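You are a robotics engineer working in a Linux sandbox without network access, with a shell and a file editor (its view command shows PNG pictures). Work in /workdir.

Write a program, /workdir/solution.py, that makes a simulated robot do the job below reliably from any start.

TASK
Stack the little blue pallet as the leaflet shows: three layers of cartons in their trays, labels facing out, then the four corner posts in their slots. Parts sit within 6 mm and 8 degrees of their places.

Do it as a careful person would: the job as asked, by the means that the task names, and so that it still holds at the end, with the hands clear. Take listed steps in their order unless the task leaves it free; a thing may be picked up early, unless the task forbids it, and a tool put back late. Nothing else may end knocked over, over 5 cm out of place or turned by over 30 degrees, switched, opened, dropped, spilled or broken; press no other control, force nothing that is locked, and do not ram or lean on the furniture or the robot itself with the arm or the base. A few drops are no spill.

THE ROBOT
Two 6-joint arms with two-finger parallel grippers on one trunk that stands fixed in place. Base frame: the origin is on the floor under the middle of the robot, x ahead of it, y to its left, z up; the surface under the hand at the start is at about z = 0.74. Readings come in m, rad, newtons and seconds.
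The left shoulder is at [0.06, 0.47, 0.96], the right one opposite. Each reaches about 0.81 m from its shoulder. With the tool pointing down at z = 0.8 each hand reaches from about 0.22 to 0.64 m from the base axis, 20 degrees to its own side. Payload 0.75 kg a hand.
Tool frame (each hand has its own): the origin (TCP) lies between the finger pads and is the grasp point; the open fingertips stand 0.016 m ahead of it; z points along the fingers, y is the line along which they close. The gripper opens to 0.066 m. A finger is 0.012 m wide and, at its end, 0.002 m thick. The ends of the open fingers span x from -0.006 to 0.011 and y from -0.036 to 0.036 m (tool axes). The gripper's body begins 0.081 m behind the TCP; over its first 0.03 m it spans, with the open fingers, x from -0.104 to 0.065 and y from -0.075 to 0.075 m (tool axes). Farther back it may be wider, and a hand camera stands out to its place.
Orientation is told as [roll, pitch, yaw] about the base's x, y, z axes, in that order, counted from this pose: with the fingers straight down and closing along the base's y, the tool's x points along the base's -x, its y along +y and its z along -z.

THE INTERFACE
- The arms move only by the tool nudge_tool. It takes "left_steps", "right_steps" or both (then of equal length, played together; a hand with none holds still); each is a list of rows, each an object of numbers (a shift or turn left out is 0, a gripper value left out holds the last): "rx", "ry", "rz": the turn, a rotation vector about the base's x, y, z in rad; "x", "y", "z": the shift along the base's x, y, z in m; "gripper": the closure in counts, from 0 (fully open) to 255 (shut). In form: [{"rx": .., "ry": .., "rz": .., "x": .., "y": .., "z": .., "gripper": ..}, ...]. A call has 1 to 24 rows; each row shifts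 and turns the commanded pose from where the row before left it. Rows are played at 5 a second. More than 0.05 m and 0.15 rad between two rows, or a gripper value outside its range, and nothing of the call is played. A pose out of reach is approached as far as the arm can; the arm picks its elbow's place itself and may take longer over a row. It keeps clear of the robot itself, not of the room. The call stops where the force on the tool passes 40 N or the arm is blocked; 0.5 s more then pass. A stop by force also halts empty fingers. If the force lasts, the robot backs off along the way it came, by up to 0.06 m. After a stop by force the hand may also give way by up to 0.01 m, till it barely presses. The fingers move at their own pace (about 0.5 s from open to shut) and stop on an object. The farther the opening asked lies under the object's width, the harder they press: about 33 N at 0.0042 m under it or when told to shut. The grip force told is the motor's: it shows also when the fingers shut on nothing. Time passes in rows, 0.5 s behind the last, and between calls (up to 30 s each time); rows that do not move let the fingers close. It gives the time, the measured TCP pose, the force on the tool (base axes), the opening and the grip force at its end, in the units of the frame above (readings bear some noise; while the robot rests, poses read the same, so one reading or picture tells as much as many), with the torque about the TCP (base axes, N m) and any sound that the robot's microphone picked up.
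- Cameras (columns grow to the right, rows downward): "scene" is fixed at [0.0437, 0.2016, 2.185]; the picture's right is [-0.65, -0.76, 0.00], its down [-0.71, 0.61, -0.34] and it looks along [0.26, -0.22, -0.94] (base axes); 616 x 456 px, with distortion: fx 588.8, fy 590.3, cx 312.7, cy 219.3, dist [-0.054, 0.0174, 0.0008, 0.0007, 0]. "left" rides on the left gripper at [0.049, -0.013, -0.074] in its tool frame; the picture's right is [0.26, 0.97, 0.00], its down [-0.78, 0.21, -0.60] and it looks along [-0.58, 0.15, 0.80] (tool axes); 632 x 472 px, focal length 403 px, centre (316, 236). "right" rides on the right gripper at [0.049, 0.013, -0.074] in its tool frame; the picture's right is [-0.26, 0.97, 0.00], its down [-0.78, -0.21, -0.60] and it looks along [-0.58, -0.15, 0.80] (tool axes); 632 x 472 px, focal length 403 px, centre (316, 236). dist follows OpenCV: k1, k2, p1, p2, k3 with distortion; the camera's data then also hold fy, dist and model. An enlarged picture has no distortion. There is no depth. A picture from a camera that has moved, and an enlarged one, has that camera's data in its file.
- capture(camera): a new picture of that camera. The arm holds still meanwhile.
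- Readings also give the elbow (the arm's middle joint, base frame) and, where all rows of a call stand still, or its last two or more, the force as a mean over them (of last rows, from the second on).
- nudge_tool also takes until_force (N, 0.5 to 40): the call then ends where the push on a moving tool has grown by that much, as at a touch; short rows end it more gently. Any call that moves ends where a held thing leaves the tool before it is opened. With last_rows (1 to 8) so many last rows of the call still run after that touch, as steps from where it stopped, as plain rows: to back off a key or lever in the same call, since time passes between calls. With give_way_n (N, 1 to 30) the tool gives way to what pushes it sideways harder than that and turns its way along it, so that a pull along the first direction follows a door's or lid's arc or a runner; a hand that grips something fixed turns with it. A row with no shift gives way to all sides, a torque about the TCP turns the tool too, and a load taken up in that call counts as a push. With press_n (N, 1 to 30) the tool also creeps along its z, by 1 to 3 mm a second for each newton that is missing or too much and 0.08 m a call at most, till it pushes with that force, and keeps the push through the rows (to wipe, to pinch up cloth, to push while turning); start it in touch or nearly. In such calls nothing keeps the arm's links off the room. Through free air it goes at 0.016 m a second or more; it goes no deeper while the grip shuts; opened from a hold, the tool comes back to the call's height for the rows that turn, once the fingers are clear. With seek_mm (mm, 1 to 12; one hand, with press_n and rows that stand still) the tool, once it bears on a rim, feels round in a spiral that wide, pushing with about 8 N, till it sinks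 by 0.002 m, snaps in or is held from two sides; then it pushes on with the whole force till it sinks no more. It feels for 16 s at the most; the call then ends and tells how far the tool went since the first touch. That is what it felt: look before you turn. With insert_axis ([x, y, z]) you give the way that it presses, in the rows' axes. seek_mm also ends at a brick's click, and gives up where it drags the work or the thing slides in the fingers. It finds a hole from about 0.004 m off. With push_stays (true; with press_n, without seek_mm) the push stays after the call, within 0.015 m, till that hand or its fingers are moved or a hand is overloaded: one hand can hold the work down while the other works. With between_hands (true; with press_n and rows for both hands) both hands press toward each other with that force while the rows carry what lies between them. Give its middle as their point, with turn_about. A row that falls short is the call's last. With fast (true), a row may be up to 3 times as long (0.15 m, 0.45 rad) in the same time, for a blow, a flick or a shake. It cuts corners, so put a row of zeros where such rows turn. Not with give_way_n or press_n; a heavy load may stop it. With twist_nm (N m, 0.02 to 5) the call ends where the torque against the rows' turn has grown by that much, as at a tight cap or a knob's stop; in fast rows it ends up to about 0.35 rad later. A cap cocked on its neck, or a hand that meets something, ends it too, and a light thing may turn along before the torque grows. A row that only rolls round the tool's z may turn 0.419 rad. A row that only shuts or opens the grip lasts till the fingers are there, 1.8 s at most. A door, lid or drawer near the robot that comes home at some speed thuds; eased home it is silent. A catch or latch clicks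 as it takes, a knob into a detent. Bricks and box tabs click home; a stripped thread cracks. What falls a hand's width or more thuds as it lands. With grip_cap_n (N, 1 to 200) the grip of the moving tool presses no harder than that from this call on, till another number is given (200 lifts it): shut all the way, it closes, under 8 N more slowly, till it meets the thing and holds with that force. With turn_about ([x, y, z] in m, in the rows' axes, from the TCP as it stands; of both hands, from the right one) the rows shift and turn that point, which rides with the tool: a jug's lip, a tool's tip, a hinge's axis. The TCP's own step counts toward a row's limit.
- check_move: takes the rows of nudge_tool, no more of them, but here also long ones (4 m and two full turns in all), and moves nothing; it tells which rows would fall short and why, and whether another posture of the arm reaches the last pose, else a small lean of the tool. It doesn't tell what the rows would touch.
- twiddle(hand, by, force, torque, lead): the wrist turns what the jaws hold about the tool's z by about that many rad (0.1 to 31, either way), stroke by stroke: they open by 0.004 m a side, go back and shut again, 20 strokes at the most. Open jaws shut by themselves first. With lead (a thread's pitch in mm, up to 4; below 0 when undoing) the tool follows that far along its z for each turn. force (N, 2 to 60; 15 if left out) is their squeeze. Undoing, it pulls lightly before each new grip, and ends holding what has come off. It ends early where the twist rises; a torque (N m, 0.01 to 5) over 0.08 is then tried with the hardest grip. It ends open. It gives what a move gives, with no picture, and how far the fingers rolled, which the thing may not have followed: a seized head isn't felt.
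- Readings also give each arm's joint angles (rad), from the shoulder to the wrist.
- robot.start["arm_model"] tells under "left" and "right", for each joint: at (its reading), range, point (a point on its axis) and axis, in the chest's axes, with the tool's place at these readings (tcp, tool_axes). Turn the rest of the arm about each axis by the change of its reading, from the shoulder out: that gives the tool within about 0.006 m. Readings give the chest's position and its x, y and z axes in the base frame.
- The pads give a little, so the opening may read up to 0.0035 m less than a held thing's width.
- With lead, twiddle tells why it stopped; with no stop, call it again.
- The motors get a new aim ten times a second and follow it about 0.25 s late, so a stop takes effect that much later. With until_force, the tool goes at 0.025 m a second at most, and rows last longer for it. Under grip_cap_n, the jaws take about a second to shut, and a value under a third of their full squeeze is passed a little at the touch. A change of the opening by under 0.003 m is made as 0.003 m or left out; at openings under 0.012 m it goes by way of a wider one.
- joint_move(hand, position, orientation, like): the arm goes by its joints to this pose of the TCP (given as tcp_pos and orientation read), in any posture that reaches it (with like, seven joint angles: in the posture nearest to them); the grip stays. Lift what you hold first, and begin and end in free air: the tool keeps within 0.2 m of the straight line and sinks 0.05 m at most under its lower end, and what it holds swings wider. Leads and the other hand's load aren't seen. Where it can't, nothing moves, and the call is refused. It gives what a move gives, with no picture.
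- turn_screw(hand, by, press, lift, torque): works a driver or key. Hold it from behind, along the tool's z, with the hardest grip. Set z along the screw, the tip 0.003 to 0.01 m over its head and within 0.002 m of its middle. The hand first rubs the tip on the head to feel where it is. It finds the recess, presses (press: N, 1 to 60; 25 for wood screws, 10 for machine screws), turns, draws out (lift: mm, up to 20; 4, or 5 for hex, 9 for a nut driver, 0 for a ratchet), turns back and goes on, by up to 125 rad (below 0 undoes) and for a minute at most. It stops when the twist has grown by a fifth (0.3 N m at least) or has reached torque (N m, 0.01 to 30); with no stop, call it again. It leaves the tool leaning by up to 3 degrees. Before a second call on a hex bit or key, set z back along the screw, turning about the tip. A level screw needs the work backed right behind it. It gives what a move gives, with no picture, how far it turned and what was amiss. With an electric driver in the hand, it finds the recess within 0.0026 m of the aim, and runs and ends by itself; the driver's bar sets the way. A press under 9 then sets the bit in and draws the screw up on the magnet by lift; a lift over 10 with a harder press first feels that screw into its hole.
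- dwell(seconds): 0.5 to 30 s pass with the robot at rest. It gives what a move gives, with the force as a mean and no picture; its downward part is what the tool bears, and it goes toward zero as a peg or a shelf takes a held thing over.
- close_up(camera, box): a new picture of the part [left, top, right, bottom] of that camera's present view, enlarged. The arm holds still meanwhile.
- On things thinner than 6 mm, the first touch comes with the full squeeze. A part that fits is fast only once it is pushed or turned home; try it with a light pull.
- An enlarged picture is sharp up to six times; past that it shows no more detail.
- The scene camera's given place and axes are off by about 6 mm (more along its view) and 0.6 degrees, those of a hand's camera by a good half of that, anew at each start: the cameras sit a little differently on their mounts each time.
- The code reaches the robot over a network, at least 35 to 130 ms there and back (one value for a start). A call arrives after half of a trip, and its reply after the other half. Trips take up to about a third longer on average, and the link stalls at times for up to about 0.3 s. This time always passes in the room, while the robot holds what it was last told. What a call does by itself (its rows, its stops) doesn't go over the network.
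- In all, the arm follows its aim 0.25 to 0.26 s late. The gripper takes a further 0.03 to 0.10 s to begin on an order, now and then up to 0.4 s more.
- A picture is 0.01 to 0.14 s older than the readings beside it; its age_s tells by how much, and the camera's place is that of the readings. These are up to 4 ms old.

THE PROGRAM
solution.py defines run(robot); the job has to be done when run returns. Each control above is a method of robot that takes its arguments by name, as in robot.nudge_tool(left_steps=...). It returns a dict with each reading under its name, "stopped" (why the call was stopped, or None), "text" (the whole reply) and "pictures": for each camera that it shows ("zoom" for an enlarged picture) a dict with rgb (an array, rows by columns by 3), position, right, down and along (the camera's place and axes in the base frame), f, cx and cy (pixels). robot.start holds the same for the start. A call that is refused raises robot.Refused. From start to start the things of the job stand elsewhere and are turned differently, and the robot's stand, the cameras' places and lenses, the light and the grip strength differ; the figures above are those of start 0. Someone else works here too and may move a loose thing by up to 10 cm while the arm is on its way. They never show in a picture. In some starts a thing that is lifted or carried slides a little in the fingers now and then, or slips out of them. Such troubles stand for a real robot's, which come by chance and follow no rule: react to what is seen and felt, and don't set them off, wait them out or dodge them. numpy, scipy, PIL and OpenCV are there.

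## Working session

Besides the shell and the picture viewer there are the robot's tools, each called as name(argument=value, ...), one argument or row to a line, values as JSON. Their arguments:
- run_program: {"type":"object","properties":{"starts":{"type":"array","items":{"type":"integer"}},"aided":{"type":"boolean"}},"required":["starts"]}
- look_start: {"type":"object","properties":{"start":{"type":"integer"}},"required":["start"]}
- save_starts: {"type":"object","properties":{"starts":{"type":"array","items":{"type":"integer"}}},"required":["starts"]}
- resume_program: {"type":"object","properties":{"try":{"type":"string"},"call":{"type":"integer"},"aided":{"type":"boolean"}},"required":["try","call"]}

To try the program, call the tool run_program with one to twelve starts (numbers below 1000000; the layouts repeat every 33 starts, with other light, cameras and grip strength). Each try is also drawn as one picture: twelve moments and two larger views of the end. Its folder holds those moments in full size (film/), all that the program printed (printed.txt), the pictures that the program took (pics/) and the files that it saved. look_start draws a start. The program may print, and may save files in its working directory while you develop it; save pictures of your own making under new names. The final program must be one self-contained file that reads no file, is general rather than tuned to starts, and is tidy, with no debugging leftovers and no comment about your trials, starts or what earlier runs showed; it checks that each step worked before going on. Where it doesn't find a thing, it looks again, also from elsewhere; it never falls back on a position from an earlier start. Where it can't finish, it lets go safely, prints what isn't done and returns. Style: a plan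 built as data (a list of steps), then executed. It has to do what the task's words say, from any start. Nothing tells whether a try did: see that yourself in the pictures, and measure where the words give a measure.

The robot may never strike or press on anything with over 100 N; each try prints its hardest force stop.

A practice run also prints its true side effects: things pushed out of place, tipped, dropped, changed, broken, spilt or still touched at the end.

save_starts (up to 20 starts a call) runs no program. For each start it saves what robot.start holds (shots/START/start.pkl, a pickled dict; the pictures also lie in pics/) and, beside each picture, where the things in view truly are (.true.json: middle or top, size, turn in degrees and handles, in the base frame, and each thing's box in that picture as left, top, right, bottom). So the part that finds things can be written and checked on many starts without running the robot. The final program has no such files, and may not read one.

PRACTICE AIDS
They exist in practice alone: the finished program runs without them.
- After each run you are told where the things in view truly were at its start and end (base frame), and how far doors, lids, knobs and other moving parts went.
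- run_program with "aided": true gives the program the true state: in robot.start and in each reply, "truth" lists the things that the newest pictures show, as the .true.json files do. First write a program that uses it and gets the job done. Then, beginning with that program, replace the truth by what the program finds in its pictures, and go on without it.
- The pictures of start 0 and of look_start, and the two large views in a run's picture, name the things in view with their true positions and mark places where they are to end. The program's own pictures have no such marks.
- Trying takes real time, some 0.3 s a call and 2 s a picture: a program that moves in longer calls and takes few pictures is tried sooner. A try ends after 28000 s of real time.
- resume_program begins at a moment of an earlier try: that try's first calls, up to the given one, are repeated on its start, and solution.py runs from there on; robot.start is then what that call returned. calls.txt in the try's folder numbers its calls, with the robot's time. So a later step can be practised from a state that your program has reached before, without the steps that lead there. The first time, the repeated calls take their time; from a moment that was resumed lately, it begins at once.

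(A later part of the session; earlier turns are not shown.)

View /workdir/tmp/t1.png

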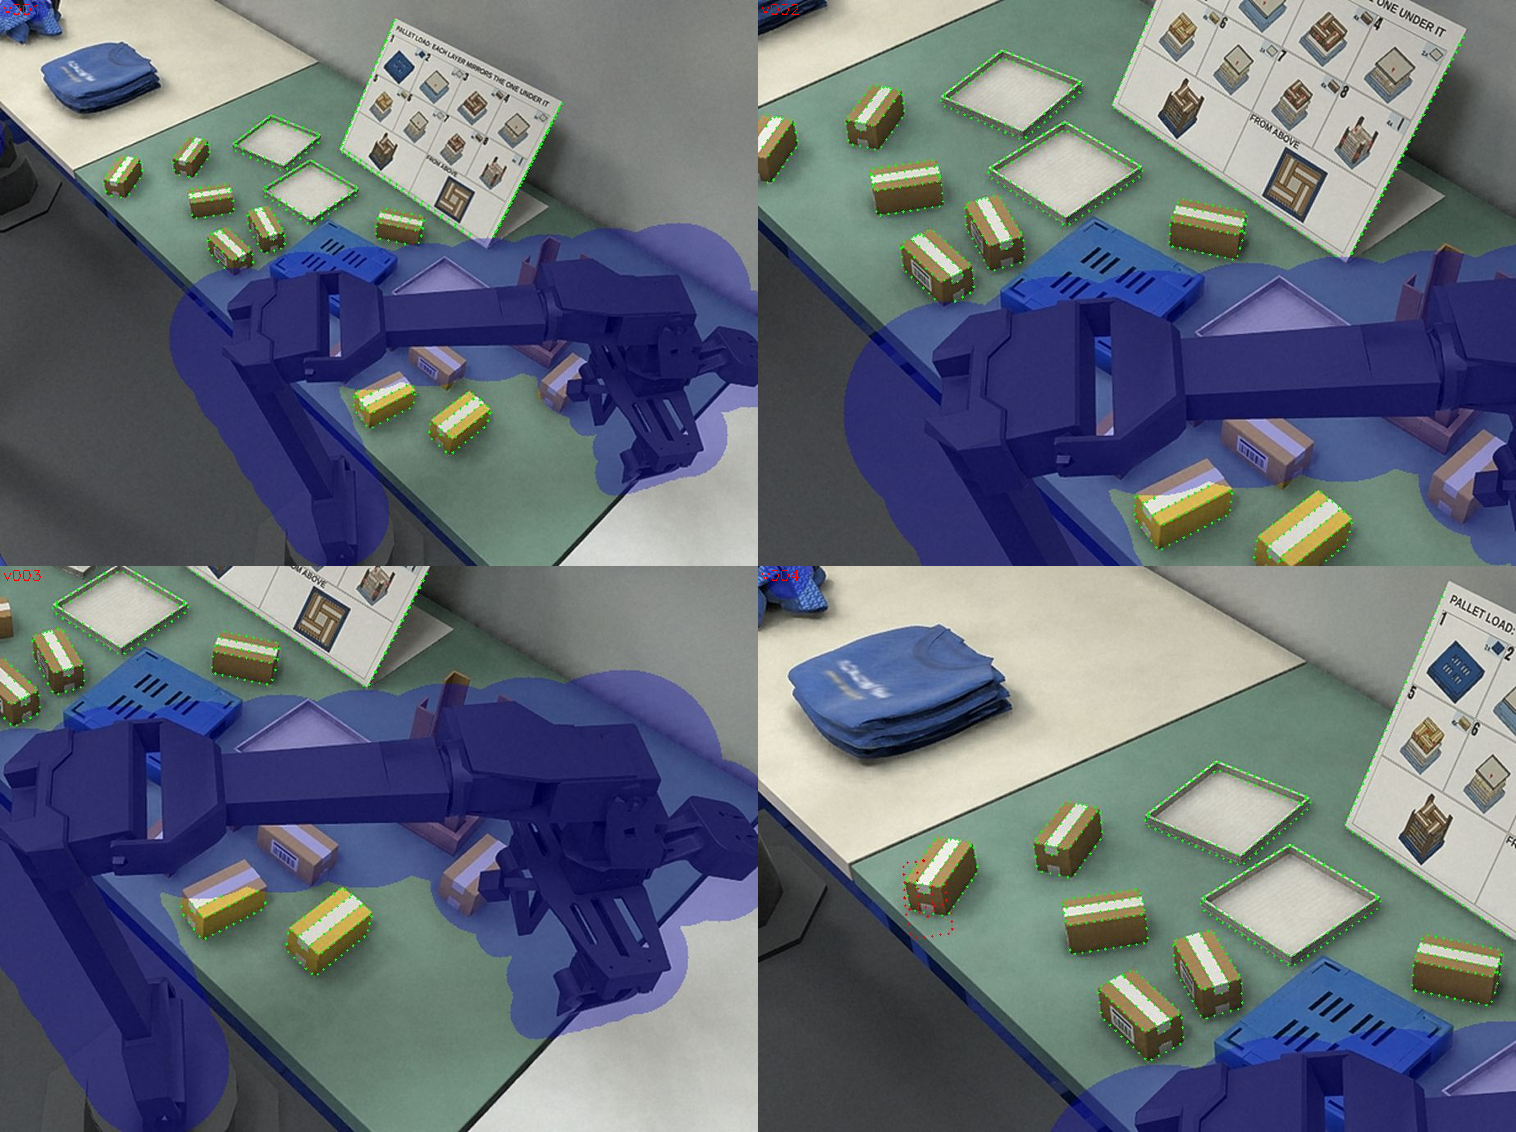

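```bash
cd /workdir && wc -l src/*.py dev/*.py && cat src/01_geometry.py
```

```text
   184 src/01_geometry.py
   162 src/02_shapes.py
    94 src/03_belief.py
   250 src/04_vision.py
   158 src/05_arm.py
   238 src/06_cell.py
    48 dev/base0.py
     5 dev/build.py
    12 dev/camstats.py
     8 dev/dog.py
    39 dev/e1.py
    39 dev/e2.py
    25 dev/e3.py
    34 dev/e4.py
    49 dev/e5.py
    19 dev/e6.py
    20 dev/err1.py
    12 dev/err2.py
    28 dev/err3.py
    45 dev/err4.py
    16 dev/err5.py
    13 dev/fr.py
    19 dev/fr2.py
     7 dev/fr3.py
    27 dev/geo.py
    29 dev/geo2.py
    97 dev/hook.py
    15 dev/kin0.py
    26 dev/lib.py
     6 dev/look.py
    12 dev/montage.py
    11 dev/mount.py
    33 dev/reach.py
    17 dev/reach2.py
    16 dev/rect.py
     5 dev/rk.py
    17 dev/rk2.py
    15 dev/stats.py
     8 dev/tile.py
   111 dev/vis0.py
     8 dev/x1.py
  1977 total
"""Stack the model pallet: three trays of four cartons each, then the four corner posts.

One running estimate holds the joint offsets of both arms, the mounts of the cameras and the pose
of every part. Each picture corrects it by matching the edges of known shapes, and every move is
planned and checked against it. The job itself is a list of steps, built in `make_plan`.
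"""
import itertools
from collections import namedtuple

import cv2
import numpy as np
from scipy.linalg import eigh
from scipy.spatial.transform import Rotation

MM = 0.001
DEG = np.pi / 180
QUARTER = np.pi / 2
X, Y, Z = range(3)
TABLE = 0.74
MAT = ((0.26, 0.93), (-0.60, 0.60))


class Setback(Exception):
    """A step went wrong in a way that another attempt may put right."""


class GiveUp(Exception):
    """The job cannot be finished."""


# ---------------------------------------------------------------- frames (4 x 4, or stacks of them)

inverse = np.linalg.inv
norm = np.linalg.norm


def turn(axis, angle):
    angle = np.asarray(angle, float)
    frame = np.zeros(angle.shape + (4, 4)) + np.eye(4)
    i, j = (axis + 1) % 3, (axis + 2) % 3
    frame[..., i, i] = frame[..., j, j] = np.cos(angle)
    frame[..., j, i] = np.sin(angle)
    frame[..., i, j] = -np.sin(angle)
    return frame


def shift(x=0.0, y=0.0, z=0.0):
    frame = np.zeros(np.broadcast(x, y, z).shape + (4, 4)) + np.eye(4)
    frame[..., 0, 3], frame[..., 1, 3], frame[..., 2, 3] = x, y, z
    return frame


def compose(rotation, position):
    frame = shift(*position)
    frame[:3, :3] = rotation
    return frame


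def displace(twist):
    return compose(Rotation.from_rotvec(twist[3:]).as_matrix(), twist[:3])


def twist_of(frame):
    return np.r_[frame[:3, 3], Rotation.from_matrix(frame[:3, :3]).as_rotvec()]


def adjoint(frame):
    """Turns a twist in the frame's own axes into one about the origin of its parent."""
    rotation = frame[:3, :3]
    lever = np.cross(frame[:3, 3], rotation.T).T
    return np.block([[rotation, lever], [np.zeros((3, 3)), rotation]])


def carry(frame, points):
    return points @ np.swapaxes(frame[..., :3, :3], -1, -2) + frame[..., None, :3, 3]


def heading(frame):
    return np.arctan2(frame[1, 0] - frame[0, 1], frame[0, 0] + frame[1, 1])


def lean(frame):
    return np.arccos(np.clip(frame[2, 2], -1, 1))


def upright(x, y, yaw, z=TABLE):
    return shift(x, y, z) @ turn(Z, yaw)


def flattened(frame):
    return upright(frame[0, 3], frame[1, 3], heading(frame))


def apart(a, b):
    """Distance between two frames, seen from above."""
    return norm(a[..., :2, 3] - b[..., :2, 3], axis=-1)


def wrap(angle, period=2 * np.pi):
    return (angle + period / 2) % period - period / 2


def grid(*axes):
    return np.array(list(itertools.product(*axes)), float)


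def between(a, b, count):
    """Frames along the straight way from a to b, without a itself."""
    spin = twist_of(inverse(a) @ b)
    return np.array([a @ displace(spin * k / count) for k in range(1, count + 1)])


# ---------------------------------------------------------------- the arms

DOWN = np.diag([-1.0, 1.0, -1.0, 1.0])
HANDS = {"left": -1, "right": 1}
SHOULDERS = {"left": shift(0.06, 0.47, 0.96), "right": shift(0.06, -0.47, 0.96)}
JOINTS = ((Z, shift()), (Y, shift()), (Y, shift(0.05955, 0, 0.3)), (Z, shift(z=0.3)), (Y, shift()), (Z, shift()))
HAND_LENGTH = 0.1998
UPPER_ARM, ELBOW_BEND, FOREARM = np.hypot(0.05955, 0.3), np.arctan2(0.05955, 0.3), 0.3
JOINT_LOW = np.array([-1.9, -1.6, 0.3, -2.2, 0.2, -2.95])
JOINT_HIGH = np.array([1.9, 1.18, 2.7, 2.2, 2.1, 2.95])
REACH = 0.594
FINGERTIP = np.array([6.0, 0.0, 15.5]) * MM
WIDE_OPEN = 66 * MM


def link_frames(hand, joints):
    """The frame after each joint, then that of the tool."""
    frames = [SHOULDERS[hand]]
    for i, (axis, link) in enumerate(JOINTS):
        frames.append(frames[-1] @ link @ turn(axis, joints[..., i] * (HANDS[hand] if axis == Z else 1)))
    return frames[1:] + [frames[-1] @ shift(z=HAND_LENGTH)]


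def tool_pose(hand, joints):
    return link_frames(hand, joints)[-1]


def solve_joints(hand, tool):
    """Joint angles with the elbow up, and how far the wrist then is from the shoulder."""
    sign = HANDS[hand]
    wrist = tool[..., :3, 3] - HAND_LENGTH * tool[..., :3, 2] - SHOULDERS[hand][:3, 3]
    span = norm(wrist, axis=-1)
    bend = np.arccos(np.clip((span ** 2 - UPPER_ARM ** 2 - FOREARM ** 2) / (2 * UPPER_ARM * FOREARM), -1, 1))
    waist = np.arctan2(wrist[..., 1], wrist[..., 0])
    shoulder = (np.arctan2(norm(wrist[..., :2], axis=-1), wrist[..., 2]) - ELBOW_BEND
                - np.arctan2(FOREARM * np.sin(bend), UPPER_ARM + FOREARM * np.cos(bend)))
    elbow = bend + ELBOW_BEND
    rest = turn(Y, -shoulder - elbow) @ turn(Z, -waist) @ tool
    joints = [sign * waist, shoulder, elbow, sign * np.arctan2(rest[..., 1, 2], rest[..., 0, 2]),
              np.arccos(np.clip(rest[..., 2, 2], -1, 1)), sign * np.arctan2(rest[..., 2, 1], -rest[..., 2, 0])]
    return np.stack(joints, -1), span


def fingers_at(point, yaw, tilt=0.0, skew=0.0):
    """The tool with its fingertips at a point: tilt is about the closing line, skew across it."""
    return shift(*point) @ turn(Z, yaw) @ turn(X, skew) @ turn(Y, -tilt) @ DOWN @ shift(*-FINGERTIP)


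def camera_mount(hand):
    sign = HANDS[hand]
    axes = np.array([[-0.2561 * sign, 0.9666, 0], [-0.7757, -0.2055 * sign, -0.5967],
                     [-0.5768, -0.1528 * sign, 0.8025]]).T
    return compose(Rotation.from_matrix(axes).as_matrix(), (0.0486, 0.013 * sign, -0.0736))


def finger_points(opening):
    """Points on the edges of both fingers, as an array (finger, point, xyz) in the tool frame."""
    z = np.array([15.5, 9, 2, -5, -13, -22, -35, -44, -58, -75])
    stations = [-75, -55, -44, -35, 15.5]
    xs = np.interp(z, stations, [-28, -28, -25, -21, 1]), np.interp(z, stations, [27, 28, 29, 19, 11])
    ys = np.interp(z, stations, [5, 5, 4.5, 4, 0]), np.interp(z, stations, [26, 26, 24, 22, 2])
    finger = np.vstack([np.c_[x, y, z] for x in xs for y in ys]) * MM + [0, opening / 2, 0]
    return np.array([finger, finger * [1, -1, 1]])


def hand_balls(hand):
    """Balls (xyz, radius) that cover the gripper's body and its cameras, in the tool frame."""
    rail = grid((-14, 14), np.linspace(-64, 64, 7), (-95,), (18,))
    housing = grid((-8,), (0,), (-125, -160, -200), (42,))
    block = grid((-70, -98), (-10, 10), (-105, -128), (21,))
    camera = [(52, 13 * HANDS[hand], -85, 18), (32, 8 * HANDS[hand], -100, 16)]
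    return np.vstack([rail, housing, block, camera]) * MM
```

```bash
cd /workdir && cat src/02_shapes.py src/03_belief.py
```

```text
# ---------------------------------------------------------------- the parts (mm, origin under the middle)

PAINTS = {"mat": (125, 155, 130), "blue": (80, 125, 190), "hole": (25, 30, 35), "board": (225, 215, 200),
          "brown": (205, 155, 95), "yellow": (225, 190, 75), "tape": (245, 240, 235), "wood": (165, 115, 65)}
LOG_PAINTS = {name: np.log(np.array(rgb) + 12.0) for name, rgb in PAINTS.items()}
DECK, TRAY_FLOOR, CARTON_HEIGHT, POST_LENGTH, POST_FOOT = 30.0, 2.0, 40.0, 170.0, 5.0


class Shape:
    """Painted boxes, the edges to look for, and probes: groups of points whose colour gives it away."""

    def __init__(self, symmetry, mount=shift()):
        self.symmetry, self.mount = symmetry, mount
        self.low, self.high, self.paint = np.zeros((0, 3)), np.zeros((0, 3)), np.zeros((0, 3))
        self.solid, self.edges, self.probes = np.zeros(0, bool), np.zeros((0, 2, 3)), []

    def box(self, corner, opposite, paint, edges="all", solid=True):
        low, high = np.minimum(corner, opposite) * MM, np.maximum(corner, opposite) * MM
        self.low, self.high = np.vstack([self.low, low]), np.vstack([self.high, high])
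        self.paint, self.solid = np.vstack([self.paint, LOG_PAINTS[paint]]), np.append(self.solid, solid)
        for a, b in itertools.combinations(grid(*zip(low, high)), 2):
            if np.count_nonzero(a != b) == 1 and (edges == "all" or edges == "top" and a[Z] == high[Z]):
                self.edges = np.concatenate([self.edges, carry(self.mount, np.array([a, b]))[None]])

    def probe(self, colour, points, copies=1, present=True):
        for k in range(copies):
            frame = turn(Z, 2 * np.pi * k / copies) @ self.mount
            self.probes.append((colour, present, carry(frame, points * MM)))

    def outline(self, spacing=0.02):
        """Points along the edges of the solid boxes."""
        points = []
        for low, high in zip(self.low[self.solid], self.high[self.solid]):
            axes = [np.linspace(a, b, int(np.ceil((b - a) / spacing)) + 1) for a, b in zip(low, high)]
            points += [p for p in grid(*axes) if np.count_nonzero((p == low) | (p == high)) >= 2]
        return carry(self.mount, np.array(points))

    def corners(self):
        return carry(self.mount, grid(*zip(self.low.min(0), self.high.max(0))))


def pallet_shape():
    shape = Shape(4)
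    shape.box((-84, -84, 0), (84, 84, DECK), "blue", "top")
    holes = [((x - 3, 10), (x + 3, 44)) for x in (12, 26, 40)]
    holes += [((53.4, 72.4), (76.6, 76.6)), ((72.4, 53.4), (76.6, 76.6))]
    for (a, b), mirror in itertools.product(holes, grid((-1, 1), (-1, 1))):
        shape.box((*a * mirror, DECK - 1), (*b * mirror, DECK + 0.02), "hole", "top", solid=False)
    shape.probe("blue", grid(np.linspace(-76, 76, 7), (80,), (DECK,)), copies=4)
    shape.probe("blue", grid(np.linspace(-76, 76, 7), (99,), (DECK / 2,)), copies=4, present=False)
    return shape


def tray_shape():
    shape = Shape(4)
    shape.box((-70.5, -70.5, 0), (70.5, 70.5, TRAY_FLOOR), "board", None)
    for side in (-1, 1):
        shape.box((-70.5, 68 * side, 0), (70.5, 70.5 * side, 14), "board")
        shape.box((68 * side, -70.5, 0), (70.5 * side, 70.5, 14), "board")
    lowest_inside = (shape.edges[:, :, Z].max(1) == 0) & (np.abs(shape.edges[:, :, :2]).max(1).min(1) < 70 * MM)
    shape.edges = shape.edges[~lowest_inside]
    shape.probe("white", grid((10, 40, 64), (25, 64), (8,)), copies=4)
    shape.probe("white", grid(np.linspace(-64, 64, 7), (81,), (7,)), copies=4, present=False)
    return shape


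def carton_shape(colour):
    shape = Shape(2)
    shape.box((-41.8, -21.8, 0), (41.8, 21.8, CARTON_HEIGHT - 0.1), colour)
    shape.box((-42.3, -7.5, 28), (42.3, 7.5, CARTON_HEIGHT), "tape", solid=False)
    shape.probe("white", grid((8, 18, 28, 38), (-3, 3), (CARTON_HEIGHT,)), copies=2)
    for side in (-15, 15):
        shape.probe(colour, grid((8, 18, 28, 38), (side,), (CARTON_HEIGHT,)), copies=2)
    return shape


def post_shape():
    """The origin is at the foot's outer corner; the legs run along -x and -y."""
    shape = Shape(1)
    shape.box((-22, -3, 0), (0, 0, POST_LENGTH), "wood")
    shape.box((-3, -22, 0), (0, 0, POST_LENGTH), "wood")
    return shape


def rack_shape():
    shape = Shape(4)
    shape.box((-50, -50, 0), (50, 50, 27.5), "wood")
    shape.probe("brown", grid((0, 22, 45), (10, 45), (27.5,)), copies=4)
    shape.probe("card", np.vstack([grid((31,), (40,), (70, 110, 160)), grid((40,), (31,), (70, 110, 160))]), 4)
    ring = grid(np.linspace(-45, 45, 4), (-62, 62), (14,))
    shape.probe("brown", np.vstack([ring, ring[:, [1, 0, 2]]]), present=False)
    return shape


def leaflet_shape():
    """The origin is under the middle of the lower edge; the sheet leans back along +x."""
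    shape = Shape(1, turn(Y, 30 * DEG))
    shape.box((0, -210, 2), (3, 210, 299), "board")
    shape.edges = shape.edges[shape.edges[:, :, Z].min(1) < 0.1]
    for side in (-1, 1):
        for present, margin in ((True, -7), (False, 12)):
            shape.probe("white", grid((0,), side * np.linspace(20, 200, 6), (2 - margin,)), present=present)
            shape.probe("white", grid((0,), (side * (210 + margin),), np.linspace(15, 120, 5)), present=present)
    return shape


SHAPES = {"pallet": pallet_shape(), "tray": tray_shape(), "brown": carton_shape("brown"),
          "yellow": carton_shape("yellow"), "post": post_shape(), "rack": rack_shape(), "leaflet": leaflet_shape()}
OUTLINES = {kind: shape.outline() for kind, shape in SHAPES.items()}
CARTONS = ("brown", "yellow")
INVENTORY = {"pallet": 1, "leaflet": 1, "rack": 1, "tray": 3, "yellow": 4, "brown": 8}


def cast(origin, rays, scene):
    """Depth and expected log colour of what the rays meet in a scene of (shape, pose) pairs."""
    depth = np.where(rays[:, Z] < -1e-6, (TABLE - 1e-4 - origin[Z]) / np.minimum(rays[:, Z], -1e-6), 9.0)
    colour = np.tile(LOG_PAINTS["mat"], (len(rays), 1))
    for shape, pose in scene:
        pose = pose @ shape.mount
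        start, along = (origin - pose[:3, 3]) @ pose[:3, :3], rays @ pose[:3, :3] + 1e-12
        bounds = (shape.low.min(0) - start) / along, (shape.high.max(0) - start) / along
        near = np.nonzero(np.minimum(*bounds).max(1) < np.maximum(*bounds).min(1))[0]
        if len(near) == 0:
            continue
        slabs = (shape.low - start) / along[near, None], (shape.high - start) / along[near, None]
        entries = np.minimum(*slabs)
        entry = entries.max(2)
        entry[(entry >= np.maximum(*slabs).min(2)) | (entry <= 0)] = np.inf
        box, rows = entry.argmin(1), np.arange(len(near))
        axis = entries[rows, box].argmax(1)
        facing_up = np.clip(-np.sign(along[near, axis]) * pose[Z, axis], 0, 1)
        hit = entry[rows, box] < depth[near]
        depth[near[hit]] = entry[rows, box][hit]
        colour[near[hit]] = (shape.paint[box] + 0.45 * (facing_up[:, None] - 1))[hit]
    return depth, colour


class Obstacles:
    """The solid boxes of a scene, for measuring clearances."""

    def __init__(self, scene, table=True):
        frames, halves = ([shift(0.5, 0, TABLE - 0.5)], [(2.0, 2.0, 0.5)]) if table else ([], [])
        for shape, pose in scene:
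            for low, high in zip(shape.low[shape.solid], shape.high[shape.solid]):
                frames.append(pose @ shape.mount @ shift(*(low + high) / 2))
                halves.append((high - low) / 2)
        self.frames, self.halves = np.reshape(frames, (-1, 4, 4)), np.reshape(halves, (-1, 3))

    def clearance(self, points, radii=0.0, limit=0.05):
        """Least distance from each set of balls (..., ball, xyz) to any box, up to a limit."""
        least = np.full(points.shape[:-1], limit)
        radii = np.broadcast_to(radii, least.shape)
        for frame, half in zip(self.frames, self.halves):
            extent = np.abs(frame[:3, :3]) @ half + limit
            near = (np.abs(points - frame[:3, 3]) - extent).max(-1) < radii
            if near.any():
                beyond = np.abs((points[near] - frame[:3, 3]) @ frame[:3, :3]) - half
                distance = norm(np.maximum(beyond, 0), axis=-1) + np.minimum(beyond.max(-1), 0)
                least[near] = np.minimum(least[near], distance - radii[near])
        return least.min(-1)


# ---------------------------------------------------------------- the estimate

def doubt(across, up, tip, yaw):
    """Standard deviations of a pose, from mm and degrees."""
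    return np.array([across * MM, across * MM, up * MM, tip * DEG, tip * DEG, yaw * DEG])


class Belief:
    """An iterated Kalman filter over poses, six numbers to a node."""

    def __init__(self):
        self.nodes, self.covariance = [], np.zeros((0, 0))

    def add(self, node):
        self.nodes.append(node)
        self.covariance = np.pad(self.covariance, (0, 6))
        return slice(len(self.covariance) - 6, len(self.covariance))

    def sensitivity(self, camera, body):
        """How the body seems to move, in its own axes, with each number of the estimate."""
        return adjoint(inverse(body.pose())) @ (body.jacobian() - camera.jacobian())

    def spread(self, camera, body):
        sensitivity = self.sensitivity(camera, body)
        return sensitivity @ self.covariance @ sensitivity.T

    def update(self, camera, body, seen, information, pull):
        """Takes in a body's pose in the camera frame, with the weight and pull of the edges there."""
        total = np.zeros(len(self.covariance))
        for _ in range(3):
            sensitivity = self.sensitivity(camera, body)
            miss = twist_of(inverse(body.pose()) @ camera.pose() @ seen) + sensitivity @ total
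            shared = self.covariance @ sensitivity.T
            gain = shared @ inverse(np.eye(6) + information @ sensitivity @ shared)
            step = gain @ (information @ miss + pull) - total
            total += step
            for node in self.nodes:
                node.correct(step[node.slot])
        self.covariance -= gain @ information @ shared.T
        self.covariance = (self.covariance + self.covariance.T) / 2


class Node:
    """An uncertain pose, given in the frame of its parent (None: the base frame)."""

    def __init__(self, belief, parent, local, deviation):
        self.belief, self.slot = belief, belief.add(self)
        self.attach(parent, local, deviation)

    def attach(self, parent, local, deviation):
        self.parent, self.local = parent, local
        self.belief.covariance[self.slot, :] = self.belief.covariance[:, self.slot] = 0
        self.loosen(deviation)

    def loosen(self, deviation):
        self.belief.covariance[self.slot, self.slot] += np.diag(np.square(deviation))

    def pose(self):
        return self.local if self.parent is None else self.parent.pose() @ self.local

    def own_twists(self):
        return adjoint(self.pose())

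    def jacobian(self):
        jacobian = np.zeros((6, len(self.belief.covariance))) if self.parent is None else self.parent.jacobian()
        jacobian[:, self.slot] = self.own_twists()
        return jacobian

    def correct(self, step):
        if step.any():
            self.local = self.local @ displace(step)


class Body(Node):
    """A part. For a carton, `label` is the evidence that its label is on the +y side rather than -y."""

    def __init__(self, belief, kind, parent, local, deviation):
        super().__init__(belief, parent, local, deviation)
        self.kind, self.label, self.lost, self.misses = kind, 0.0, False, 0

    @property
    def shape(self):
        return SHAPES[self.kind]

    def centre(self):
        return carry(self.pose(), self.shape.corners()).mean(0)

    def nearest_twin(self, pose):
        """Of the poses that look like this one, that which is turned least from the body's own."""
        period = 2 * np.pi / self.shape.symmetry
        twist = heading(inverse(self.pose()) @ pose)
        return pose @ turn(Z, wrap(twist, period) - twist)
```

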